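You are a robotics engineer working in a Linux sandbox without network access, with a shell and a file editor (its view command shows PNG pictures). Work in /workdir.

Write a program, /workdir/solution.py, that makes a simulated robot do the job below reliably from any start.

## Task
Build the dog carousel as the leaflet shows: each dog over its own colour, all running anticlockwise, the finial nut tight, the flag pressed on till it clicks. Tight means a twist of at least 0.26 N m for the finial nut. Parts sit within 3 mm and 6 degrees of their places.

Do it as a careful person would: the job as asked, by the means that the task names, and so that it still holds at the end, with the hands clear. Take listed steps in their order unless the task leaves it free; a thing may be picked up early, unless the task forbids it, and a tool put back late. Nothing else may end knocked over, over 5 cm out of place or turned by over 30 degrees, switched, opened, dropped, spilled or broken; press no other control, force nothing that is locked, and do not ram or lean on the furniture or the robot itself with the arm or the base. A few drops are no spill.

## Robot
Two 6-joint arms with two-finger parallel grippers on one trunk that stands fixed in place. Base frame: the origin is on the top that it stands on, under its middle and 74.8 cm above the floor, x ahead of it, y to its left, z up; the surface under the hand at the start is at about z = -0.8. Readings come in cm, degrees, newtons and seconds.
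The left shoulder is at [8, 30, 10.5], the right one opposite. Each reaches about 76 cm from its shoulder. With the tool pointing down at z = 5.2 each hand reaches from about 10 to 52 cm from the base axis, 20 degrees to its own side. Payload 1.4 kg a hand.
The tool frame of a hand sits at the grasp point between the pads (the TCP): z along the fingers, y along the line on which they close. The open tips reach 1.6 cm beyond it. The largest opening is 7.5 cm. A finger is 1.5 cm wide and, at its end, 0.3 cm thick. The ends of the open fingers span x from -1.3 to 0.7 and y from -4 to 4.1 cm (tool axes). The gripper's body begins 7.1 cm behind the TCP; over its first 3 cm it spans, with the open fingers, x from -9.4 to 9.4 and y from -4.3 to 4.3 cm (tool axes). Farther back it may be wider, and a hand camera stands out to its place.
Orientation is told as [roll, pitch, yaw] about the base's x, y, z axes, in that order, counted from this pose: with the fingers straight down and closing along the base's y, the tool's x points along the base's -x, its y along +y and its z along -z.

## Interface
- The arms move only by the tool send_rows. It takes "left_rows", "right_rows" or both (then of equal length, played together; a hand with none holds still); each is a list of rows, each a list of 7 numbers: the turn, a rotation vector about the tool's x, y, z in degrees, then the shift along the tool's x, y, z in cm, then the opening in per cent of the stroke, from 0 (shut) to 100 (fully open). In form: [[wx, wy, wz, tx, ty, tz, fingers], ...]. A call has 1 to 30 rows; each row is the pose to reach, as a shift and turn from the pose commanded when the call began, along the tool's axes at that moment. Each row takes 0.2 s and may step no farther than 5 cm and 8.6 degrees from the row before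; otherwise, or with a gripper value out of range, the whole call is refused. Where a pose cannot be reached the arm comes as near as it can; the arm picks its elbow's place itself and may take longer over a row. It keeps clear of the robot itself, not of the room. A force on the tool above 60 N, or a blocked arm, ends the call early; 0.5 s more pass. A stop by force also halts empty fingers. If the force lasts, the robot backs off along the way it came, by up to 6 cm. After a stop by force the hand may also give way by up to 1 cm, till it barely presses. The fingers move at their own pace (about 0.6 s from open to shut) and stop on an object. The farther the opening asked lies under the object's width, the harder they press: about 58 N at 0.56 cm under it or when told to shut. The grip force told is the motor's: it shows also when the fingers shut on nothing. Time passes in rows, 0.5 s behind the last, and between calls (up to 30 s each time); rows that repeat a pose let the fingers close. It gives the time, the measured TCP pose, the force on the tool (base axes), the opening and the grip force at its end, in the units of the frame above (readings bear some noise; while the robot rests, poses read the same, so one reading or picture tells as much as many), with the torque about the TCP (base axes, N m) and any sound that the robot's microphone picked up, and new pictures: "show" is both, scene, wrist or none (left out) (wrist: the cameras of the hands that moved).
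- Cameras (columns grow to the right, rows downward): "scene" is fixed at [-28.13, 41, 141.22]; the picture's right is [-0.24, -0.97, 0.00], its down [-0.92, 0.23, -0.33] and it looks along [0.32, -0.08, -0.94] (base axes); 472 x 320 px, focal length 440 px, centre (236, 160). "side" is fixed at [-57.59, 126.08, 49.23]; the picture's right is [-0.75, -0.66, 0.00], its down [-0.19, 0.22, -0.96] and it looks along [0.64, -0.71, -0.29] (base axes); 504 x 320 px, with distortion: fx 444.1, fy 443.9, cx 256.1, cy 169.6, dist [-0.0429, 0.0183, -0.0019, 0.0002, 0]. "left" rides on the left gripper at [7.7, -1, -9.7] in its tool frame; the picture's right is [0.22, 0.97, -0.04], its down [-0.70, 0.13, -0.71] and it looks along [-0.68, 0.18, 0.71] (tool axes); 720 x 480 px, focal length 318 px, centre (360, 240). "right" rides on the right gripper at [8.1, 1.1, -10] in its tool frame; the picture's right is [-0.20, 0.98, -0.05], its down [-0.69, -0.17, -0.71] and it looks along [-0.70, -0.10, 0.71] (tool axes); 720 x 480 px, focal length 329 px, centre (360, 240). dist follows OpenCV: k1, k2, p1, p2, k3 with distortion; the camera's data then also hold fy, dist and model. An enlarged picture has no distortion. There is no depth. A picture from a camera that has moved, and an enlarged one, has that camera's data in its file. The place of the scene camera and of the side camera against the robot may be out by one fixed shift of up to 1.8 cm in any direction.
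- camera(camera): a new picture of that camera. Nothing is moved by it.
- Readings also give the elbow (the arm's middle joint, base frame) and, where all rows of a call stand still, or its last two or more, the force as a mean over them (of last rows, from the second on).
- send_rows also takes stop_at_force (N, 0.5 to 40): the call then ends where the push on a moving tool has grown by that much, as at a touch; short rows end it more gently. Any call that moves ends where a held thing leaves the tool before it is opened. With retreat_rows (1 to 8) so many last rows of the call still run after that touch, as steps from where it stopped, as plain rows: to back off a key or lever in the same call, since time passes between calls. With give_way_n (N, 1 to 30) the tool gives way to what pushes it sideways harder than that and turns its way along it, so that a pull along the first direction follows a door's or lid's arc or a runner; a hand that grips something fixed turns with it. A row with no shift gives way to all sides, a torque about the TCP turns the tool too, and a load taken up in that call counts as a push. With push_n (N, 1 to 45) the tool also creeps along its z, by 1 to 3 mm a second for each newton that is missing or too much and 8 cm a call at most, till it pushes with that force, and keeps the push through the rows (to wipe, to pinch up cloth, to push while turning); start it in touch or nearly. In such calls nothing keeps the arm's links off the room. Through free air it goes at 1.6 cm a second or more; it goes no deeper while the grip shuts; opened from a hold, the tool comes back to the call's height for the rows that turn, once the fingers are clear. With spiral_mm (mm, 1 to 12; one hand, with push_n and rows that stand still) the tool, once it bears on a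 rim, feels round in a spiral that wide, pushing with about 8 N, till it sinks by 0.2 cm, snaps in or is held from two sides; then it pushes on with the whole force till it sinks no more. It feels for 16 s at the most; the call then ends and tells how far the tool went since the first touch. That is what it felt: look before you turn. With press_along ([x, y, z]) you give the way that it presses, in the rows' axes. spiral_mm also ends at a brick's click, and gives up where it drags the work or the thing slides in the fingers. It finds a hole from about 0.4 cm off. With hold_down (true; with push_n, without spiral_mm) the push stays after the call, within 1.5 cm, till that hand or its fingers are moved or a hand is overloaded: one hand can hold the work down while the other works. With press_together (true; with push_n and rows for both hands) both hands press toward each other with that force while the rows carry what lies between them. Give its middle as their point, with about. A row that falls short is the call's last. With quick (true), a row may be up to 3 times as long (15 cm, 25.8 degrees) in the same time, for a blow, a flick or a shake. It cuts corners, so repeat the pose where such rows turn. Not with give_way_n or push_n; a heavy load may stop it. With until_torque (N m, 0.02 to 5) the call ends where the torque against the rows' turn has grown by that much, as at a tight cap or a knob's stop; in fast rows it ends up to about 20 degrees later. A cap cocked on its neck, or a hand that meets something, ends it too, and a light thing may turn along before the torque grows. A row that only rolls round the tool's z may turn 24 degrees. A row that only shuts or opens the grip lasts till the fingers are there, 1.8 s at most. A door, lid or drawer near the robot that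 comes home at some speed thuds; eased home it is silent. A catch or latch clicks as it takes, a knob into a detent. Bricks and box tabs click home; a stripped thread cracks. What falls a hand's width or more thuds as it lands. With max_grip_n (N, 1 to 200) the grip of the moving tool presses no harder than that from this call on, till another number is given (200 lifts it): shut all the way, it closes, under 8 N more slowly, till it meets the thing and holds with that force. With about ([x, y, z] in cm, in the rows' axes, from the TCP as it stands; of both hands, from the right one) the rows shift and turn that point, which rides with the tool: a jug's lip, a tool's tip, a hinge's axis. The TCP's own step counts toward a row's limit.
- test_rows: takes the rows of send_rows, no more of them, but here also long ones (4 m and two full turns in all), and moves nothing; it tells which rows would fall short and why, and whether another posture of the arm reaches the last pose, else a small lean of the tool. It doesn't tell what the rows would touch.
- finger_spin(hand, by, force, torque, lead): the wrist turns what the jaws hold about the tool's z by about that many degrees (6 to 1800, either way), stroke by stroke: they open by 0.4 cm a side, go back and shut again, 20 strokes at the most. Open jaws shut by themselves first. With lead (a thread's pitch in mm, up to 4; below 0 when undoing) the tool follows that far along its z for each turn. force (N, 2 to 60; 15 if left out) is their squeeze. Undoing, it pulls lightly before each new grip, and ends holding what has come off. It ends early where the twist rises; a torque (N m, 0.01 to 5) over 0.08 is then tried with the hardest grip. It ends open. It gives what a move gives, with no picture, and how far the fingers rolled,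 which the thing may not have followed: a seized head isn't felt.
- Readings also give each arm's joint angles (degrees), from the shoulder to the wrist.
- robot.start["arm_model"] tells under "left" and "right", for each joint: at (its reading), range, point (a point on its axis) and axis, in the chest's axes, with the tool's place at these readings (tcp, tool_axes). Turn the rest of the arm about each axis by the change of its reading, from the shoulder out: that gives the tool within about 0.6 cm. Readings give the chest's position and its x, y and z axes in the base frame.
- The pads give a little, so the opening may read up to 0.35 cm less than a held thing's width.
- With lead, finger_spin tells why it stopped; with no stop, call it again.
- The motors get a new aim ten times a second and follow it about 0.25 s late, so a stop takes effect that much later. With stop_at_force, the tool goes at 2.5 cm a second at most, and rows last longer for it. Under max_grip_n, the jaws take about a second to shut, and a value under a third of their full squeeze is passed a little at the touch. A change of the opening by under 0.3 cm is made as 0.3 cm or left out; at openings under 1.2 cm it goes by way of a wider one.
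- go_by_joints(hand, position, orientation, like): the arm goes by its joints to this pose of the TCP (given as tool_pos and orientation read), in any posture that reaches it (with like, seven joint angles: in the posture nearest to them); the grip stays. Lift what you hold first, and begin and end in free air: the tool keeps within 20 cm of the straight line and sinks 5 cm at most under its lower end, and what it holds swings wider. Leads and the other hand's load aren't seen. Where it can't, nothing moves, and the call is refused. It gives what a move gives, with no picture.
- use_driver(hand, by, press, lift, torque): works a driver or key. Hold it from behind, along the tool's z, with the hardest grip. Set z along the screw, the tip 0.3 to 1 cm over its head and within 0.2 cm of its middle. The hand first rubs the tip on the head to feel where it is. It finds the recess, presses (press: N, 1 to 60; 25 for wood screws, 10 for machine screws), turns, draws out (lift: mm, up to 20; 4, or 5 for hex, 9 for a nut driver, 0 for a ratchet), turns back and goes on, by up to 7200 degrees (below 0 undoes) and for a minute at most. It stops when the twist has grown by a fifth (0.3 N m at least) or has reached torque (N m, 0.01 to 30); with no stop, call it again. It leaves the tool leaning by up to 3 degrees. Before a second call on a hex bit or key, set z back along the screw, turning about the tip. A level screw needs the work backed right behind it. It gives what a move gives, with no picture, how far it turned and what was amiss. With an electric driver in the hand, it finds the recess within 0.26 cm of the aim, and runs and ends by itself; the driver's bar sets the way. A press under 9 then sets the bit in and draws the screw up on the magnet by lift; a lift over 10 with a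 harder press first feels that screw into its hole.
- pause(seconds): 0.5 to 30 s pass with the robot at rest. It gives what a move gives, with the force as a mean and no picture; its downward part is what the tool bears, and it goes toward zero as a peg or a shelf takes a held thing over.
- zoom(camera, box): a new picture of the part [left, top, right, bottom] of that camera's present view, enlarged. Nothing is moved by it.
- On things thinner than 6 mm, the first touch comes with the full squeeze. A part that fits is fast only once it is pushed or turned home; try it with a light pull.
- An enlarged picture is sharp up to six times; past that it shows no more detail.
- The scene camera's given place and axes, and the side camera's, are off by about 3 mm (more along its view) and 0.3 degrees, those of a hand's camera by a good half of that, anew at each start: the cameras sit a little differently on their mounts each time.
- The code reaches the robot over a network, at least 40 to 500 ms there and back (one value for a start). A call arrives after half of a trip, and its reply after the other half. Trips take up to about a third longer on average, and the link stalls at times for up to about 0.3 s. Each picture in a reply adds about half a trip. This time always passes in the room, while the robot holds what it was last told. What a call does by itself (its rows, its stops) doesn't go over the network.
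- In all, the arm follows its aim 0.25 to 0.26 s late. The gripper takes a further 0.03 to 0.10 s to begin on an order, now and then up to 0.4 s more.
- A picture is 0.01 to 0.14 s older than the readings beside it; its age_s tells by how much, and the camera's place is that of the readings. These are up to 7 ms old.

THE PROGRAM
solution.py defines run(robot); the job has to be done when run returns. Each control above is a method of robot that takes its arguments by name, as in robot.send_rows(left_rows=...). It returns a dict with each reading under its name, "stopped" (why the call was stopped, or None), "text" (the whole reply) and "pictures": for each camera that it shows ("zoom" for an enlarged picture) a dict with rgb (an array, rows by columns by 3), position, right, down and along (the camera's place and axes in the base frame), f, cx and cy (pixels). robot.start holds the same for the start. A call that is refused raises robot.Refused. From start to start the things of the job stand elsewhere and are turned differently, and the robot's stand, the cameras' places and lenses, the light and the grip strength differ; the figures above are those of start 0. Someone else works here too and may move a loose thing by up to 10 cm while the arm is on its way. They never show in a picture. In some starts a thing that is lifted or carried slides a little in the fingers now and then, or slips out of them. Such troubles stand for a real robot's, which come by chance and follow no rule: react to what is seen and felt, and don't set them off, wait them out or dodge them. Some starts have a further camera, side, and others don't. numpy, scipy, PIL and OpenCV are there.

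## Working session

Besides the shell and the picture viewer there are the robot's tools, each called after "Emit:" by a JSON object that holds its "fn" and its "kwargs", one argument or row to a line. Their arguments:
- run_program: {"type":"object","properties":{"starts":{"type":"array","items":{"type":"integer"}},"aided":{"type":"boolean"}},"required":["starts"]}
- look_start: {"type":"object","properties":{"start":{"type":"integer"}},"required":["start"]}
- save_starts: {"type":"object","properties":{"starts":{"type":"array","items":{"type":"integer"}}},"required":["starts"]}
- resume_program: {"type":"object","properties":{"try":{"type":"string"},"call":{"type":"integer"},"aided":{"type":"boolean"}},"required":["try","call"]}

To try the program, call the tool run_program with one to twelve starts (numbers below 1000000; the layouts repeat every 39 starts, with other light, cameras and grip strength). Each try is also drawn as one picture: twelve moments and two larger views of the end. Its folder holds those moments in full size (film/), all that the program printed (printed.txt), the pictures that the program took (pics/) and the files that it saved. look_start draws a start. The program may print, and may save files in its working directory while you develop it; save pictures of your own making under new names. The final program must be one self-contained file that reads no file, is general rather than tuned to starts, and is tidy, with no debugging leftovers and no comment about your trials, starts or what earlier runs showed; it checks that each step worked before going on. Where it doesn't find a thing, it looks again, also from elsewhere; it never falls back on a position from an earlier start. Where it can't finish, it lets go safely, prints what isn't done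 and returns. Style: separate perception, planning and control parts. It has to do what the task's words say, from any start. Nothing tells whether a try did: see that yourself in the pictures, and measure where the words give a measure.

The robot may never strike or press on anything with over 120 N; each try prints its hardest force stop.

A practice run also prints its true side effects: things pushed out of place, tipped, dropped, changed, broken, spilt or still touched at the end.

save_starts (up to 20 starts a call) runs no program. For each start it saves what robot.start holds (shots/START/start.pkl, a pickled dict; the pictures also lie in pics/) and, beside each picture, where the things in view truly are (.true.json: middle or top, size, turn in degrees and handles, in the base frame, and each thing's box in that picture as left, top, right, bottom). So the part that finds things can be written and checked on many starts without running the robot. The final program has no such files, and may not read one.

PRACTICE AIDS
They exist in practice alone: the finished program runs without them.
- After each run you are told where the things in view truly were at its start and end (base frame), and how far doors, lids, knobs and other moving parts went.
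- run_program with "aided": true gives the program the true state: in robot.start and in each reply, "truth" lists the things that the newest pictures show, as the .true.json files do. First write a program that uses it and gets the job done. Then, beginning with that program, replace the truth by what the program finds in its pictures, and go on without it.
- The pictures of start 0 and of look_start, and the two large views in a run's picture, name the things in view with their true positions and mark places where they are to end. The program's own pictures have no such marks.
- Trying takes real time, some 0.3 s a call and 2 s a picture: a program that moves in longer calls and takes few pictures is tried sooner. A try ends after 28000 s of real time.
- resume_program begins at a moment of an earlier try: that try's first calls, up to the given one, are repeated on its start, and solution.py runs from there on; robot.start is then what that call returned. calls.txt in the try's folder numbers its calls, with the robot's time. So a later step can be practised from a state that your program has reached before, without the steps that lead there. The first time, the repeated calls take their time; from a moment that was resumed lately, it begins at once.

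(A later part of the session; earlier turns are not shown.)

```bash
cd /workdir && cat src/c_search.py src/c_vision.py
```

```text
# ======================================================================================
# Perception: searching the table
# ======================================================================================

class Plan:
    """A grid over the table onto which a picture can be laid as seen from above."""

    def __init__(self, picture, low, high, cell):
        self.picture, self.low, self.cell = picture, np.array(low, float), cell
        self.shape = tuple(np.ceil((np.array(high) - self.low) / cell).astype(int))

    def lay(self, image, z):
        corners = np.float32([[0, 0], [0, 50], [50, 0], [50, 50]])
        pixels = self.picture.project(self.point(corners[:, ::-1], z))[0]
        warp = cv2.getPerspectiveTransform(corners, np.float32(pixels))
        return cv2.warpPerspective(np.float32(image), warp, self.shape[::-1], flags=cv2.WARP_INVERSE_MAP | 1)

    def point(self, index, z):
        return np.insert(self.low + np.asarray(index, float) * self.cell, 2, z, axis=-1)

    def fetched(self, layer, offset):
        """The layer's values at a fixed offset from each cell."""
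        shift = np.float32([[1, 0, -offset[1] / self.cell], [0, 1, -offset[0] / self.cell]])
        return cv2.warpAffine(layer, shift, self.shape[::-1], flags=cv2.INTER_NEAREST)

    def blurred(self, layer, width):
        return cv2.GaussianBlur(layer, (0, 0), width / self.cell)

    def peaks(self, scores, angles, z, count):
        """The best few separate poses, from one score layer for each angle."""
        best, angle = np.full(self.shape, -np.inf, np.float32), np.zeros(self.shape, np.float32)
        for score, own in zip(scores, angles):
            angle[score > best] = own
            best = np.maximum(best, score)
        for _ in range(count):
            at = np.unravel_index(best.argmax(), self.shape)
            yield pose(self.point(at, z)) @ spin(angle[at])
            cv2.circle(best, (int(at[1]), int(at[0])), int(3 / self.cell), -1e9, -1)


def disc(radius):
    return cv2.getStructuringElement(cv2.MORPH_ELLIPSE, (2 * int(radius) + 1,) * 2)


def stitched(whole, tiles, factor):
    """The data of one large picture made of a camera's whole view and enlarged parts of it."""
    rgb = cv2.resize(np.float32(whole["rgb"]), None, fx=factor, fy=factor, interpolation=cv2.INTER_LINEAR)
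    out = {**whole, "rgb": rgb, **{key: whole[key] * factor for key in ("f", "cx", "cy")}}
    for tile in tiles:
        k = out["f"] / tile["f"]
        x, y = (out[key] - 0.5 - k * (tile[key] - 0.5) for key in ("cx", "cy"))
        patch, warp = np.float32(tile["rgb"]), np.float32([[k, 0, x], [0, k, y]])
        under = cv2.warpAffine(rgb, warp, patch.shape[1::-1], flags=cv2.WARP_INVERSE_MAP)
        patch *= np.median((under[::4, ::4] + 1) / (patch[::4, ::4] + 1), (0, 1))
        cv2.warpAffine(patch, warp, rgb.shape[1::-1], rgb, borderMode=cv2.BORDER_TRANSPARENT)
    return out


def rack_figures(frame, scale, links, holes):
    poles = [Figure("pole", frame @ pose(RACK_HOLES[k] * scale), scale, links) for k in holes]
    return [Figure("rack", frame, scale, links)] + poles


def alike(name):
    """Bit mask of the paints that may be mistaken for this one."""
    def near(a, b):
        if "stripes" in (a, b):
            return a == b or any(near(a if b == "stripes" else b, other) for other in ("red", "cream"))
        (hue, coloured, _), (other_hue, other_coloured, _) = PAINTS[a], PAINTS[b]
        return abs(wrap(hue - other_hue)) < 45 if coloured and other_coloured else coloured == other_coloured
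    return sum(1 << PAINT[other] for other in PAINTS if near(name, other))


class Search:
    """Looks for things in one picture of the table."""

    def __init__(self, picture, table, low, high, hidden=None):
        self.picture, self.table, self.low, self.high = picture, table, low, high
        self.eye = picture.now()[:3, 3]
        self.sharpness = picture.f / picture.project(picture.on_level(picture.size / 2, table))[1]
        self.colours = picture.colours(cv2.GaussianBlur(picture.rgb, (0, 0), 0.8))
        self.likeness = functools.cache(lambda name: np.float32(picture.palette.likeness(PAINT[name], *self.colours)))
        self.taken = np.zeros(picture.rgb.shape[:2], np.int32) if hidden is None else -np.int32(hidden)
        self.known, self.walls = [], []

    def like(self, name):
        """How well each pixel suits a paint that no known thing accounts for."""
        return self.likeness(name) * (self.taken & alike(name) == 0)

    def take(self, figures):
        """Marks things as known, so that nothing else is taken for them."""
        for figure in figures:
            self.known.append(Figure(figure.kind, figure.now(), figure.size(), fitted=False))
            pixels, depth = self.picture.project(place(figure.now(), outline_points(figure.kind) * figure.size()))
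            low, high = np.clip([pixels.min(0) - 6, pixels.max(0) + 7], 0, self.picture.size).astype(int)
            grid = np.mgrid[low[0]:high[0]:2, low[1]:high[1]:2].reshape(2, -1).T
            paints = cast([figure], self.eye, self.picture.rays(grid))[1]
            for paint in np.unique(paints[paints != NOTHING]) if depth.min() > 2 else []:
                patch = np.zeros((high - low)[::-1], np.uint8)
                patch[tuple((grid[paints == paint] - low).T[::-1])] = 1
                patch = cv2.dilate(patch, disc(max(2, 0.35 * self.sharpness)))
                self.taken[low[1]:high[1], low[0]:high[0]] |= np.int32(patch) << paint

    def deck(self, scale, scale_spread):
        plan, z = Plan(self.picture, self.low, self.high, 0.4), self.table + DECK_TOP
        layers = {name: plan.blurred(plan.lay(self.like(name), z), 0.5) for name in DOGS}
        angles = range(0, 360, 8)
        scores = (sum(np.sqrt(plan.fetched(layers[name], RING * scale * heading(angle + 60 * k)) + 1e-4)
                      for k, name in enumerate(DOGS)) for angle in angles)
        decks = [Figure("deck", frame, scale, [Link(frame[:3, 3], [0, 0, 4, 0.4, 0.4, 0, scale_spread])])
                 for frame in plan.peaks(scores, angles, self.table, 3)]
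        for deck in decks:
            Fit([self.picture], [deck]).explore(3, 300).refine((5, 3, 2.5))
        deck = max(decks, key=Figure.support)
        return deck if deck.support() > 0.45 else None

    def leaflets(self, deck):
        """Blocks for the sheet that leans behind the deck and for those beside it, found by their lower edges."""
        plan = Plan(self.picture, deck[:2] - 80, deck[:2] + 80, 0.5)
        _, saturation, value = self.colours
        pale = ramp(saturation / hue_of(self.picture.palette.table)[1], 0.7, 0.4) * ramp(value, 0.4, 0.7)
        layers = plan.lay(np.dstack([pale, self._table_like()]), self.table)
        found = []
        for angle in range(-40, 41, 2):
            square = cv2.warpAffine(layers, cv2.getRotationMatrix2D((160, 160), angle, 1), (320, 320),
                                    flags=cv2.WARP_INVERSE_MAP | cv2.INTER_LINEAR)
            edge = cv2.blur(square[179:222, :, 0] * square[174:217, :, 1], (72, 1), borderType=cv2.BORDER_CONSTANT)
            found += [(edge[row, column], angle, row / 2 + 8.2, column / 2 - 80)
                      for column, row in enumerate(edge.argmax(0))]
        own = max(edge for edge in found if abs(edge[3]) < 14)
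        beside = [max((edge for edge in found if side * (edge[3] - own[3]) > 38 and abs(edge[1] - own[1]) <= 8))
                  for side in (-1, 1)]
        frames = [pose(deck) @ spin(angle) @ pose([far, aside, 0], turn([0, 26, 0]))
                  for _, angle, far, aside in [own] + [edge for edge in beside if edge[0] > 0.25]]
        self.walls = [Block(frame @ pose([2, 0, 15]), [2, 22, 15]) for frame in frames]
        return self.walls

    def clutter(self):
        """Whatever else lies about."""
        value = np.float32(self.colours[2])
        reach = disc(max(1, 0.2 * self.sharpness))
        odd = ~self._table_like() | (cv2.erode(value, reach) < 0.55 * cv2.dilate(value, reach))
        odd &= cv2.dilate(np.uint8(self.taken != 0), disc(0.7 * self.sharpness)) == 0
        plan = Plan(self.picture, self.low, self.high, 0.5)
        return Clutter(plan, plan.blurred(plan.lay(odd, self.table + 1.0), 0.5) > 0.35, self.table)

    def _table_like(self):
        hue, saturation, _ = self.colours
        own_hue, own, _ = hue_of(self.picture.palette.table)
        return (np.abs(wrap(hue - own_hue)) * own < 6) & (saturation > 0.45 * own) & (saturation < own + 0.22)

    def _bands(self):
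        """Thin white and thin gold streaks, as on the poles."""
        reach = disc(0.8 * self.sharpness)
        return (cv2.morphologyEx(np.float32(-self.colours[1]), cv2.MORPH_TOPHAT, reach) * self.like("white"),
                cv2.morphologyEx(self.like("gold"), cv2.MORPH_TOPHAT, reach))

    def rack(self, scale, holes):
        """The rack, found by the poles that stand in the given holes."""
        plan = Plan(self.picture, self.low, self.high, 0.2)
        white, gold = (plan.blurred(sum(plan.lay(layer, self.table + z * scale) for z in np.arange(4, 12.2, 0.45)),
                                    0.15) for layer in self._bands())
        pole = np.sqrt(white * np.sqrt(gold + 0.3) + 1e-6)
        angles = np.arange(0, 180 if len(holes) == len(RACK_HOLES) else 360, 4)
        scores = (sum(plan.fetched(pole, hole) for hole in place(spin(angle), RACK_HOLES[holes] * scale))
                  for angle in angles)
        racks = [rack_figures(frame, scale, [Link(frame[:3, 3], [0, 0, 2, 0.2, 0.2, 0])], holes)
                 for frame in plan.peaks(scores, angles, self.table, 12) if self._open(frame[:3, 3])][:4]
        for figures in racks:
            Fit([self.picture], figures + self.known).refine((4, 2.5))
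        best = max(racks, key=support_of, default=[])
        return best[0] if support_of(best) > 0.15 else None

    def part(self, kind, scale, shunned=(), level=None):
        """The loose part of this kind as a fitted figure, or None; level is the height of what it lies on."""
        level = self.table if level is None else level
        guesses = sorted((guess for spot in self._spots(kind, level, shunned)
                          for guess in self._guesses(kind, scale, spot, level)), key=lambda guess: -guess[0])
        best = None
        for score, frame in guesses[:5]:
            if score > max(0.2, guesses[0][0] - 0.2):
                figure = Figure(kind, frame, scale, [sliding(kind, frame, scale, 6, 0.3)])
                Fit([self.picture], [figure] + self.known).refine((5, 3, 2.5))
                figure.merit = score + figure.support()
                if figure.support() > 0.3 and figure.found > 10 and figure.merit > (best.merit if best else 0.95):
                    best = figure
        return best

    def _open(self, point):
        """Whether a point lies in the searched area with no leaflet before it."""
        sight = point + unit(self.eye - point) * np.arange(0.0, 40.0)[:, None]
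        return (((point[:2] > self.low) & (point[:2] < self.high)).all()
                and all(wall.distance(sight).min() > -0.5 for wall in self.walls))

    def _spots(self, kind, level, shunned):
        """Pixels in the middle of patches that have the part's colour and about its size."""
        shrink = min(1.0, 3.0 / self.sharpness)
        size = SHAPES[kind][0][0].bound * (1.8 if kind == "flag" else 1.0) * self.sharpness * shrink

        def blurred(layer, share):
            small = cv2.resize(layer, None, fx=shrink, fy=shrink, interpolation=cv2.INTER_AREA)
            return cv2.GaussianBlur(small, (0, 0), share * size)

        like = self.like(MAIN_PAINT[kind]) ** 2
        if kind == "pole":
            white, gold = (cv2.GaussianBlur(layer, (0, 0), 0.5 * self.sharpness) for layer in self._bands())
            like = np.sqrt(white * (gold + 0.01))
        answer = blurred(like, 0.45) - blurred(like, 1.0)
        rows, columns = np.nonzero((answer == cv2.dilate(answer, disc(size / 2))) & (answer > 0.1 * answer.max()))
        spots = (np.stack([columns, rows], 1)[np.argsort(-answer[rows, columns])[:60]] + 0.5) / shrink
        return [spot for spot, point in zip(spots, self.picture.on_level(spots, level + 1.0))
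                if self._open(point) and all(norm((point - other)[:2]) > 2.5 for other in shunned)][:6]

    def _guesses(self, kind, scale, spot, level):
        """Scores and poses of the part's likeness laid over a spot, for every way that it may lie."""
        bound = np.linalg.norm(outline_points(kind) - middle_of(kind), axis=1).max()
        half, free = (30, 18) if kind == "pole" else (20, 10)
        step = 1.4 * bound * self.picture.f / self.picture.project(self.picture.on_level(spot, level))[1] / half
        grid = np.float32(spot + step * np.stack(np.mgrid[-half - free:half + free + 1,
                                                          -half - free:half + free + 1][::-1], -1))
        taken = cv2.remap(np.float32(self.taken), grid, None, cv2.INTER_NEAREST).astype(int)
        window = functools.cache(lambda name: cv2.remap(self.likeness(name), grid, None, 1) * (taken & alike(name) == 0))
        rays = self.picture.rays(grid[free:-free, free:-free]).reshape(-1, 3)

        def amount(name, mask):
            return cv2.matchTemplate(window(name), np.float32(mask), cv2.TM_CCORR)

        for rest in rests(kind):
            height = level + place(rest, middle_of(kind))[2] * scale
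            doubt = 0.0 if rest[2, 2] > 0.95 or kind in ("flag", "pole") else 0.1 if rest[2, 2] > -0.95 else 0.25
            found = []
            for angle in [0] if is_round(kind, rest) else range(0, 360, 4 if kind == "pole" else 15):
                frame = pose([*self.picture.on_level(spot, height)[:2], level]) @ spin(angle) @ scaled(rest, scale)
                paints = cast([Figure(kind, frame, scale)], self.eye, rays)[1].reshape(2 * half + 1, -1)
                body = np.uint8(paints != NOTHING)
                ring = cv2.dilate(body, disc(6)) - cv2.dilate(body, disc(1))
                score = sum(amount(list(PAINTS)[p], paints == p) for p in np.unique(paints[body > 0])) / body.sum()
                score -= amount(MAIN_PAINT[kind], ring) / math.sqrt(ring.sum() * body.sum()) + doubt
                y, x = np.unravel_index(score.argmax(), score.shape)
                shift = self.picture.on_level(grid[y + half, x + half], height) - self.picture.on_level(spot, height)
                found.append((float(score[y, x]), shifted(frame, shift)))
            yield from (guess for k, guess in enumerate(found)
                        if guess[0] >= max(found[k - 1][0], found[(k + 1) % len(found)][0]))


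# ======================================================================================
# Perception: taking pictures and measuring with them
# ======================================================================================

SEARCH_ORDER = ("deck", "ceiling", "roof", "column", "rack", "foot", *DOGS, "nut", "flag", "pole")
ARM_ERROR = np.array([0.3, 0.3, 0.3, 0.2, 0.2, 0.2])


class Calibration:
    """Kalman filter for what an arm's readings leave out: joint offsets, base shift, camera shift, survey scale."""

    def __init__(self, arm, pivot, scale_spread):
        self.arm, self.pivot, self.state = arm, pivot, np.zeros(13)
        self.covariance = np.diag([1, 1, 1, 4, 3, 4.5, 1.5, 1.5, 1, 0.17, 0.17, 0.17, scale_spread]) ** 2

    def _tool(self, state, joints):
        tool = shifted(self.arm.nominal.forward(joints + state[:6]) @ pose(state[9:12]), state[6:9])
        return shifted(tool, state[12] * (tool[:3, 3] - self.pivot))

    def expected(self, joints):
        """The tool pose that the hand camera should tell, and its derivative by the state."""
        tool = self._tool(self.state, joints)
        return tool, np.stack([twist(self._tool(self.state + e, joints), tool) * 1e3 for e in np.eye(13) / 1e3], 1)

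    def doubt(self, slope):
        return slope @ self.covariance @ slope.T + np.diag(ARM_ERROR ** 2)

    def update(self, joints, seen, information):
        tool, slope = self.expected(joints)
        gain = self.covariance @ slope.T @ np.linalg.inv(self.doubt(slope) + np.linalg.inv(information + 1e-3 * np.eye(6)))
        self.state = self.state + gain @ twist(seen, tool)
        self.covariance = self.covariance - gain @ slope @ self.covariance
        self.arm.kinematics.offsets = self.state[:6]
        self.arm.kinematics.base = self.arm.nominal.base + self.state[6:9]


class Eyes:
    def __init__(self, robot, world, arms):
        self.robot, self.world, self.arms = robot, world, arms
        scene = robot.start["pictures"]["scene"]
        self.overhead = Picture.told(scene)
        self.palettes = {"scene": Palette.from_whites(scene["rgb"]), **{arm.name: Palette() for arm in arms}}
        self.table_colours = {arm.name: np.zeros((0, 3)) for arm in arms}
        self.album = []

    def scene(self, earlier=None):
        """A sharp picture from the scene camera and the mask of what the arms hide; earlier fills that in."""
        whole = self.robot.camera(camera="scene")["pictures"]["scene"]
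        height, width = np.array(whole["rgb"].shape[:2]) / 3
        tiles = [self._zoom("scene", [x * width, y * height, (x + 1) * width, (y + 1) * height])
                 for x in range(3) for y in range(3)]
        picture = Picture(stitched(whole, tiles, 3), self.palettes["scene"], self.overhead)
        hidden = covered(picture, np.vstack([arm.spheres() for arm in self.arms]) + [0, 0, 0, 2.5])
        if earlier:
            other, other_hidden = earlier
            both, fill = ~hidden & ~other_hidden, hidden & ~other_hidden
            picture.rgb[fill] = other.rgb[fill] * np.median((picture.rgb[both] + 1) / (other.rgb[both] + 1), 0)
            hidden &= other_hidden
        return picture, hidden

    def hand(self, arm, around=None, error=ARM_ERROR):
        """A picture from a hand camera, enlarged to show just the given points."""
        tool = arm.where()
        if around is None:
            data = self.robot.camera(camera=arm.name)["pictures"][arm.name]
        else:
            local = place(inverse(tool @ arm.lens), around)
            flat = np.clip(local[:, :2] / np.maximum(local[:, 2:], 0.1) / arm.field, -1, 1)
            half = np.clip(np.ptp(flat, axis=0).max() / 2 + 0.03, 1 / 6, 0.99)
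            middle = 1 + np.clip((flat.min(0) + flat.max(0)) / 2, half - 1, 1 - half)
            data = self._zoom(arm.name, [*(middle - half) * arm.centre, *(middle + half) * arm.centre])
        screen = np.vstack([other.spheres() for other in self.arms]) + [0, 0, 0, 0.2]
        return Picture(data, self.palettes[arm.name], tool @ arm.lens, [Link(tool[:3, 3], error)], screen)

    def _zoom(self, camera, box):
        return self.robot.zoom(camera=camera, box=[float(v) for v in box])["pictures"]["zoom"]

    def figures(self, links):
        """Figures of all known parts. links maps parts and arms to their links; what they move is fitted."""
        return {part: Figure(part.kind, part.where(), self.world.scale, links.get(part.parent, []) + links.get(part, []),
                             part in links or part.parent in links)
                for part in self.world.all() if part.known()}

    def lay_out(self, picture, hidden):
        """Finds the deck, the table's colour, the leaflets, the loose parts and what else lies about."""
        world = self.world
        deck = Search(picture, world.table, (5, -40), (65, 85), hidden).deck(world.scale, 0.03)
        if deck is None:
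            return False
        world.deck.put(deck.now())
        world.resize(deck.size())
        middle = deck.now()[:3, 3]
        before = middle + [r * heading(a) for r in range(9, 24, 2) for a in range(90, 271, 6)]
        colours = picture.sample(picture.project(before)[0][None])[0]
        picture.palette.table = np.median(colours[np.argsort(hue_of(colours)[1])[len(colours) // 4:]], 0)
        search = self._search(picture, hidden)
        world.fixtures = search.leaflets(middle)
        self.find(search)
        world.clutter = [search.clutter()]
        world.area = cv2.convexHull(np.float32([part.where()[:2, 3] + 4 * heading(a)[:2]
                                                for part in world.things() for a in range(0, 360, 45)]))[:, 0]
        return True

    def _search(self, picture, hidden):
        middle = self.world.deck.where()[:2, 3] if self.world.area is None else self.world.area.mean(0)
        search = Search(picture, self.world.table, middle - [55, 60], middle + [35, 60], hidden)
        search.walls = self.world.fixtures
        return search

    def find(self, search):
        """Looks for the things whose places are unknown."""
        world = self.world
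        search.take(self.figures({}).values())
        for part in [part for kind in SEARCH_ORDER for part in world.all(kind) if part.frame is None]:
            if part is world.deck:
                figure = search.deck(world.scale, 0)
            elif part is world.rack:
                figure = search.rack(world.scale, [pole.slot for pole in world.on(part)])
            else:
                figure = search.part(part.kind, world.scale)
            if figure:
                part.put(figure.now())
                search.take(f for f in self.figures({part: []}).values() if f.fitted)

    def calibrate(self, calibration):
        """Takes one look with a hand camera at the known things, and learns from it where the hand truly is."""
        arm = calibration.arm
        tool, slope = calibration.expected(arm.joints)
        picture = self.hand(arm)
        picture.frame, picture.links = tool @ arm.lens, [Link(tool[:3, 3], np.linalg.cholesky(1.5 * calibration.doubt(slope)))]
        self._balance(arm, picture)
        figures = list(self.figures({part: [] for part in self.world.on(None) if part is not self.world.rack}).values())
        Fit([picture], figures).explore(5, 1500).refine((10, 6, 4))
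        tool, loose = moved(tool, picture.links), 10 * ARM_ERROR
        picture.rest([Link(tool[:3, 3], loose)])
        fit = Fit([picture], figures).refine((4, 3, 2.5))
        if sum(figure.found for figure in figures) < 80 or support_of(figures) < 0.5:
            return False
        calibration.update(arm.joints, moved(tool, picture.links), fit.information / np.outer(loose, loose))
        picture.rest([])
        self.album.append(picture)
        return True

    def _balance(self, arm, picture):
        """Sets a hand camera's colour balance so that the table looks as it does to the scene camera."""
        clutter, table = self.world.clutter[0], self.palettes["scene"].table
        pixels, depth = picture.project(clutter.plan.point(np.argwhere(clutter.apart > 3)[::7], self.world.table))
        raw = picture.sample(pixels[None])[0][picture.shows(pixels) & (depth > 3)] / picture.palette.gain
        raw = raw[(raw.max(1) > 0.55 * picture.level) & (raw.max(1) < 250)]
        seen = self.table_colours[arm.name] = np.vstack([self.table_colours[arm.name], raw / raw.sum(1, keepdims=True)])
        if len(seen) > 20:
            palette = self.palettes[arm.name] = Palette(table / np.median(seen, 0), table)
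            picture.rgb, picture.palette = picture.rgb * palette.gain / picture.palette.gain, palette

    def adopt(self, calibration):
        """Takes over the camera shift and the true scale that a calibration has found."""
        factor, pivot = 1 / (1 + calibration.state[12]), calibration.pivot

        def true(frame):
            return shifted(frame, (factor - 1) * (frame[:3, 3] - pivot))

        calibration.arm.lens = shifted(calibration.arm.lens, calibration.state[9:12])
        self.overhead = true(self.overhead)
        self.world.resize(self.world.scale * factor)
        for item in self.album + [part for part in self.world.on(None) if part.known()]:
            item.frame = true(item.frame)

    def review(self):
        """Makes the loose parts' poses exact with the pictures of the calibration, which show them from many sides."""
        for part in self.world.on(None):
            views = [(p, *p.project(part.where()[:3, 3])) for p in self.album if part.known()]
            near = sorted((view for view in views if view[0].shows(view[1], 25) and view[2] > 5), key=lambda v: v[2])
            if near:
                self._refit(part, [view[0] for view in near[:5]], 0.15, 1)
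        self.album = []

    def _refit(self, part, pictures, doubt, rounds):
        """Fits a thing on the table anew, dogs in both headings. Tells whether it was seen."""
        frame, scale = part.where(), self.world.scale
        guesses = [frame] + [turned_about(frame, place(frame, middle_of(part.kind) * scale), 180 * UP)] * (part.kind in DOGS)
        results = []
        for guess in guesses:
            part.put(guess)
            link = sliding(part.kind, guess, scale, 50 * doubt / max(SHAPES[part.kind][0][0].bound, 2.5), doubt)
            figures = self.figures({part: [link]})
            fit = Fit(pictures, list(figures.values()))
            fit.set_state(0 * fit.state())
            fit.explore(rounds, 400).refine()
            results.append((support_of(figures.values()), figures[part].now(), fit, fit.state()))
        support, seen, fit, state = max(results, key=lambda result: result[0])
        fit.set_state(state)
        part.put(seen if support > 0.35 else frame)
        return support > 0.35

    def locate(self, arm, part):
        """The pose of a loose part in terms of this arm's calibration, or None if it is not where it was."""
        picture = self.hand(arm)
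        if not self._refit(part.parent or part, [picture], 0.4, 3):
            return None
        frame = part.where()
        if part.parent:
            figures = self.figures({part.parent: [], part: [Link(frame[:3, 3], [0.8, 0.8, 0, 0.04, 0.04, 0])]})
            Fit([picture], list(figures.values())).refine((5, 2.5))
            frame = figures[part].now()
        return inverse(picture.links[0].motion()) @ frame

    def measure(self, arm, part, pictures, pole=None, doubt=1.0):
        """Fits the held part and the deck together. Gives the figures, and the motion from them to the arm's terms."""
        world, hand = self.world, pictures[0].links[0]
        links = {arm: [hand], world.deck: [sliding("deck", world.deck.where(), world.scale, 1.5 * doubt, 0.15 * doubt)],
                 part: [Link.along(arm.where() @ pose(PAD), doubt * np.array([1, 2, 1, 0.12, 0.12, 0.12]))]}
        if pole:
            links[pole] = [Link(pole.where()[:3, 3], [0.8, 0.8, 0, 0.02, 0.02, 0.05])]
        figures = self.figures(links)
        Fit(pictures, list(figures.values())).explore(3, 500).refine()
        part.frame = inverse(hand.motion() @ arm.where()) @ figures[part].now()
        world.deck.put(figures[world.deck].now())
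        return figures, inverse(hand.motion())
```

```bash
cd /workdir && cat src/d_space.py src/e_world.py
```

```text
# ======================================================================================
# Planning: free space
# ======================================================================================

STROKE = 7.5
FINGER_END = 1.6
POINTING_DOWN = np.diag([-1.0, 1.0, -1.0])


class Block:
    """An obstacle: a box with half sizes, or a cylinder about its z axis."""

    def __init__(self, frame, half, cylinder=False):
        self.frame, self.half = frame, np.asarray(half, float)
        self.corner = self.half[0] if cylinder else 0.0
        self.extent = np.abs(frame[:3, :3]) @ self.half

    @classmethod
    def post(cls, frame, radius, bottom, top):
        return cls(frame @ pose([0, 0, (bottom + top) / 2]), [radius, radius, (top - bottom) / 2], True)

    def distance(self, points):
        p = np.abs((points - self.frame[:3, 3]) @ self.frame[:3, :3]) - self.half
        x, y, z = p[..., 0] + self.corner, p[..., 1] + self.corner, p[..., 2]
        flat = np.hypot(np.maximum(x, 0), np.maximum(y, 0)) + np.minimum(np.maximum(x, y), 0) - self.corner
        return np.hypot(np.maximum(flat, 0), np.maximum(z, 0)) + np.minimum(np.maximum(flat, z), 0)

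    def spheres(self):
        """Rows of x, y, z and radius along its outside."""
        radius = self.half.min()
        inner, step = self.half - radius, max(1.4 * radius, 0.8)
        x, y, z = (np.linspace(-h, h, int(math.ceil(2 * h / step)) + 1) for h in inner)
        flat = itertools.product(x, y)
        if self.corner:
            flat = [inner[0] * heading(a)[:2] for a in np.linspace(0, 360, int(4 * inner[0]) + 1, endpoint=False)]
        return np.insert(place(self.frame, [[*p, h] for p in flat for h in z]), 3, radius, axis=1)


@functools.cache
def solids(kind, scale):
    """Blocks that stand in for a part, in its own frame."""
    cone = [(np.interp(z + 0.15, [0, HUB_BOTTOM], [ROOF_RADIUS, HUB_RADIUS]), z, z + 0.5) for z in np.arange(0, 3, 0.5)]
    posts = {
        "deck": [(DECK_RADIUS, 0, DECK_TOP), (MAST_RADIUS, DECK_TOP, MAST_TOP)],
        "foot": [(FOOT_RADIUS, 0, FOOT_HEIGHT)],
        "column": [(COLUMN_RADIUS, 0, COLUMN_HEIGHT)],
        "pole": [(POLE_RADIUS, 0, POLE_LENGTH), (BEAD_RADIUS, BEAD_BOTTOM, BEAD_TOP)],
        "ceiling": [(CEILING_RADIUS, 0, CEILING_TOP), (KNOB_RADIUS, CEILING_TOP, KNOB_TOP)],
        "roof": cone + [(HUB_RADIUS, 3, HUB_TOP)],
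        "nut": [(NUT_RADIUS, 0, NUT_SIDE), (PEG_RADIUS, NUT_SIDE, NUT_TOP)],
        "flag": [(CAP_RADIUS, 0, CAP_HEIGHT), (STAFF_RADIUS, CAP_HEIGHT, FLAG_TOP)],
    }
    boxes = {
        "rack": [((0, 0, RACK_TOP / 2), (*RACK_HALF, RACK_TOP / 2))],
        "flag": [((1.2, 0, 3.45), (1.1, 0.1, 0.35))],
        **dict.fromkeys(DOGS, [((-0.05, 0, 1.02), (1.7, DOG_HALF, 1.02)), ((1.8, 0, 2.5), (0.8, DOG_HALF, 0.5)),
                               ((-2.0, 0, 2.25), (0.27, DOG_HALF, 0.42))]),
    }
    return ([Block.post(np.eye(4), *(scale * np.array(post))) for post in posts.get(kind, [])]
            + [Block(pose(scale * np.array(middle)), scale * np.array(half)) for middle, half in boxes.get(kind, [])])


def blocks_of(kind, frame, scale):
    return [Block(frame @ block.frame, block.half, block.corner > 0) for block in solids(kind, scale)]


def spheres_of(kind, frame, scale):
    return np.vstack([block.spheres() for block in blocks_of(kind, frame, scale)])


class Clutter:
    """Unknown low things on the table, from a mask of what is not bare in a plan view."""

    def __init__(self, plan, mask, table):
        self.plan = plan
        self.apart = ndimage.distance_transform_edt(~mask) * plan.cell
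        self.top = table + np.minimum(2.5 + 2 * plan.cell * ndimage.distance_transform_edt(mask), 8.0)
        self.extent = np.array([*(np.array(mask.shape) * plan.cell / 2), 4.0])
        self.frame = pose(np.append(plan.low, table) + self.extent)

    def distance(self, points):
        cells = np.clip(((points[..., :2] - self.plan.low) / self.plan.cell + 0.5).astype(int), 0,
                        np.array(self.plan.shape) - 1)
        x, y = cells[..., 0], cells[..., 1]
        return np.hypot(self.apart[x, y], np.maximum(points[..., 2] - self.top[x, y], 0))


def finger_section(z):
    """Back edge, front edge (tool x) and thickness of a finger at a place along the tool's z."""
    back = np.interp(z, [-5.8, -4.6, -4.2, -3.3, FINGER_END], [-9.1, -9.1, -7.2, -5.2, -0.75])
    front = np.interp(z, [-5.8, FINGER_END], [0.9, 0.5])
    thickness = np.interp(z, [-5.0, -4.0, -2.0, 0.0, FINGER_END], [2.9, 2.1, 1.1, 0.5, 0.28])
    return back, front, thickness


def hand_spheres(camera):
    """Rows of x, y, z, radius and side (which finger it rides on) that fill the hand."""
    rows = []
    z = FINGER_END - 0.15
    while z > -5.0:
        back, front, thickness = finger_section(z)
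        radius = thickness / 2
        step = max(0.5, 1.3 * radius)
        for x in np.linspace(back + radius, front - radius, int((front - back - thickness) / step) + 2):
            rows += [[x, side * radius, z, radius, side] for side in (-1, 1)]
        z -= step
    rows += [[x, side * 2.1, -5.3, 0.8, side] for x in np.linspace(-8.4, 0.2, 7) for side in (-1, 1)]
    rows += [[x, y, -6.7, 1.15, 0] for x in np.linspace(-8.4, -0.2, 6) for y in np.linspace(-3.2, 3.2, 5)]
    rows += [[-4.4, 0, z, 3.0, 0] for z in (-9.5, -12, -14.5, -17)] + [[-7.8, 0, -8.8, 1.8, 0]]
    eye = np.asarray(camera) + 0.8 * unit(camera)
    rows += [[*p, 0.55, 0] for p in np.linspace([-1.2, 0, -11.3], eye, 10)[:-1]] + [[*eye, 1.7, 0]]
    return np.array(rows, float)


class Body:
    """Spheres that cover one arm, grown a little with their distance from the tool point."""

    def __init__(self, kinematics, camera):
        self.kinematics = kinematics
        self.hand = hand_spheres(camera)
        growth = 0.03 * np.maximum(np.linalg.norm(self.hand[:, :3], axis=1) - 2.0, 0.0)
        self.hand[:, 3] += growth
        self.hand[:, 1] += growth * self.hand[:, 4]

    def spheres(self, joints, width, load=None):
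        """Centres (poses x spheres x 3) and radii; load holds rows of x, y, z, radius in the tool."""
        tools, points = self.kinematics.chain(joints)
        local = self.hand[:, :4].copy()
        local[:, 1] += self.hand[:, 4] * width / 2
        if load is not None:
            local = np.vstack([local, load])
        centres = [local[:, :3] @ tools[:, :3, :3].transpose(0, 2, 1) + tools[:, None, :3, 3]]
        shoulder, elbow, wrist, middle = points.transpose(1, 0, 2)
        motor = np.cross(unit(middle - wrist), unit(np.cross(UP, shoulder - self.kinematics.base)))
        links = [(middle + 5.5 * motor, 4.2), (wrist, 4.8), ((wrist + middle) / 2, 4.5), (elbow, 6.0)]
        links += [(elbow + s * (wrist - elbow), 4.0) for s in (0.2, 0.35, 0.5, 0.65, 0.8)]
        links += [(shoulder + s * (elbow - shoulder), 4.2) for s in (0.55, 0.7, 0.85)]
        centres.append(np.stack([c for c, _ in links], 1))
        return np.concatenate(centres, 1), np.concatenate([local[:, 3], [r for _, r in links]])

    def blocks(self, joints, margin):
        """The arm as an obstacle to the other one."""
        (centres,), radii = self.spheres(joints, 0.0)
        tool = self.kinematics.forward(joints)
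        return ([Block.post(pose(c), r, -r, r) for c, r in zip(centres[-13:], radii[-13:] + margin)]
                + [Block(tool @ pose([-4.3, 0, -8]), np.array([5.2, 5.5, 9.6]) + margin)])


class Space:
    """Clearances and paths of one arm, with a given opening and load, among obstacles."""

    def __init__(self, body, blocks, floor, width, load=None):
        self.body, self.blocks, self.floor, self.width, self.load = body, blocks, floor, width, load
        self.kinematics = body.kinematics

    def clearance(self, joints, cap=4.0):
        joints = np.atleast_2d(joints)
        centres, radii = self.body.spheres(joints, self.width, self.load)
        least = np.minimum((centres[..., 2] - radii).min(1) - self.floor, cap)
        low, high = (centres - radii[:, None]).min(1), (centres + radii[:, None]).max(1)
        for block in self.blocks:
            middle = block.frame[:3, 3]
            apart = np.maximum(low - middle, middle - high) - block.extent
            near = np.flatnonzero(apart.max(1) < np.maximum(least, 0.0))
            if len(near):
                least[near] = np.minimum(least[near], (block.distance(centres[near]) - radii).min(1))
        return np.minimum(least, self._from_upper_arm(joints, centres[:, :-12], radii[:-12]))

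    def _from_upper_arm(self, joints, centres, radii):
        points = self.kinematics.chain(joints)[1]
        offset, along = centres - points[:, :1], unit(points[:, 1:2] - points[:, :1])
        reach = np.clip((offset * along).sum(-1, keepdims=True), 0.0, self.kinematics.UPPER)
        return (np.linalg.norm(offset - reach * along, axis=-1) - radii).min(1) - 4.5

    def tool_clearance(self, tools, cap=4.0):
        """Clearance of tool poses; poses out of reach get a large negative value."""
        joints, margin = self.kinematics.solve(tools)
        out = np.full(len(joints), -9.0)
        if (margin > 0).any():
            out[margin > 0] = self.clearance(joints[margin > 0], cap)
        return out

    def path(self, start, goal, wanted=2.0, tries=600):
        """Joint waypoints from start to goal, or None. Near its ends it may be as tight as they are."""
        ends = np.array([start, goal])
        tight = np.minimum(self.clearance(ends) - 0.15, wanted)

        def free(a, b):
            steps = np.linspace(a, b, int(np.abs(b - a).max() / 1.5) + 2)
            away = np.abs(steps[:, None] - ends).max(-1)
            need = np.minimum((tight + 0.12 * np.maximum(away - 3.0, 0.0)).min(1), wanted)
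            return bool((self.clearance(steps, wanted + 0.1) >= need).all())

        if free(start, goal):
            return [start, goal]
        for lift in (10, 20, 35, 50):
            for first, second in ((1, 1), (0, 1), (1, 0)):
                route = [start, self._raised(start, lift * first), self._raised(goal, lift * second), goal]
                if all(free(a, b) for a, b in zip(route, route[1:])):
                    return self._shortened(route, free)
        route = self._grown(start, goal, free, tries)
        return self._shortened(route, free) if route else None

    def _raised(self, joints, lift):
        limits = self.kinematics.limits
        return np.clip(joints + lift * np.array([0, -0.7, 0.0, 0.3, 0, 0]), limits[:, 0] + 1, limits[:, 1] - 1)

    def _grown(self, start, goal, free, tries):
        random = np.random.default_rng(0)
        low = np.minimum(np.minimum(start, goal), [min(start[0], goal[0]) - 25, -50, 40, -10, 45, -100])
        high = np.maximum(np.maximum(start, goal), [max(start[0], goal[0]) + 25, 30, 140, 86, 135, 100])
        low, high = np.maximum(low, self.kinematics.limits[:, 0]), np.minimum(high, self.kinematics.limits[:, 1])
        trees = [[[start]], [[goal]]]
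        for attempt in range(tries):
            own, other = trees[attempt % 2], trees[1 - attempt % 2]
            target = random.uniform(low, high)
            branch = min(own, key=lambda b: norm(b[-1] - target))
            step = target - branch[-1]
            new = branch[-1] + step * min(1.0, random.uniform(8, 50) / norm(step))
            if not free(branch[-1], new):
                continue
            own.append(branch + [new])
            mate = min(other, key=lambda b: norm(b[-1] - new))
            if free(new, mate[-1]):
                route = own[-1] + mate[::-1]
                return route[::-1] if attempt % 2 else route
        return None

    @staticmethod
    def _shortened(route, free):
        out, at = [route[0]], 0
        while at < len(route) - 1:
            at = next(k for k in range(len(route) - 1, at, -1) if k == at + 1 or free(route[at], route[k]))
            out.append(route[at])
        return out


# ======================================================================================
# Planning: what is known about the work
# ======================================================================================

POLE_FOOT = DECK_TOP - 1.5
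CEILING_LEVEL = DECK_TOP + FOOT_HEIGHT + COLUMN_HEIGHT - CEILING_SEAT
NUT_LEVEL = CEILING_LEVEL + CEILING_TOP + HUB_TOP
LEVELS = {  # height over the deck's underside when seated, and when just meeting its pin or hole
    "foot": (DECK_TOP, MAST_TOP), "column": (DECK_TOP + FOOT_HEIGHT, MAST_TOP), "pole": (POLE_FOOT, DECK_TOP),
    "ceiling": (CEILING_LEVEL, MAST_TOP), "roof": (CEILING_LEVEL + CEILING_TOP, MAST_TOP),
    "nut": (NUT_LEVEL, MAST_TOP), "flag": (NUT_LEVEL + NUT_SHOULDER, NUT_LEVEL + NUT_TOP),
    **dict.fromkeys(DOGS, (POLE_FOOT + BEAD_TOP - DOG_BELLY, POLE_FOOT + POLE_LENGTH - DOG_BELLY)),
}
ORDER = ("foot", "column", *["pole"] * 6, "blue", "green", "yellow", "orange", "red", "purple",
         "ceiling", "roof", "nut", "flag")


@dataclass(eq=False)
class Part:
    """A thing of the kit. frame is relative to parent (deck, rack, arm or nothing), and None while unknown."""
    kind: str
    frame: np.ndarray = None
    parent: object = None
    slot: int = None

    def known(self):
        return self.frame is not None and (not isinstance(self.parent, Part) or self.parent.known())

    def holder(self):
        return self.parent.holder() if isinstance(self.parent, Part) else self.parent

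    def where(self):
        return self.frame if self.parent is None else self.parent.where() @ self.frame

    def put(self, frame, parent=None):
        self.frame, self.parent = frame if parent is None else inverse(parent.where()) @ frame, parent


class World:
    def __init__(self, table):
        self.table, self.scale = table, 0.97
        self.deck, self.rack = Part("deck"), Part("rack")
        self.parts = [Part(kind) for kind in ORDER]
        for slot, pole in enumerate(self.all("pole")):
            pole.frame, pole.parent, pole.slot = pose(RACK_HOLES[slot] * self.scale), self.rack, slot
        self.fixtures, self.clutter, self.area = [], [], None

    def all(self, *kinds):
        return [part for part in [self.deck, self.rack] + self.parts if part.kind in kinds or not kinds]

    def on(self, parent):
        return [part for part in self.all() if part.parent is parent]

    def things(self, without=None):
        """Everything with a known place that no hand holds."""
        return [part for part in self.all() if part.known() and part.holder() is None
                and (without is None or without not in (part, part.parent))]

    def resize(self, scale):
        for pole in self.on(self.rack):
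            pole.frame = scaled(pole.frame, scale / self.scale)
        self.scale = scale

    def built(self, kind=None):
        return [part for part in self.on(self.deck) if kind in (None, part.kind)]

    def blocks(self, without=None):
        return self.fixtures + [block for part in self.things(without)
                                for block in blocks_of(part.kind, part.where(), self.scale)]

    def outline(self, *parts):
        """Some 25 points along the edges of each part."""
        return np.vstack([place(part.where(), points[::len(points) // 25 + 1] * self.scale)
                          for part, points in ((part, outline_points(part.kind)) for part in parts)])

    def carrier(self, kind):
        """What a part goes onto: a dog's pole, or else the deck."""
        return next((pole for pole in self.built("pole") if DOGS[pole.slot] == kind), self.deck)

    def seat(self, kind, slot=None):
        """Where a part belongs; dogs look anticlockwise."""
        frame = pose(UP * LEVELS[kind][0] * self.scale)
        if kind in DOGS or kind == "pole":
            slot = DOGS.index(kind) if kind in DOGS else slot
            frame = spin(60 * slot) @ pose([RING * self.scale, 0, 0]) @ spin(90) @ frame
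        return self.deck.where() @ frame

    def stroke(self, kind):
        """How far a part goes down from meeting its pin or hole to its seat."""
        return (LEVELS[kind][1] - LEVELS[kind][0]) * self.scale
```

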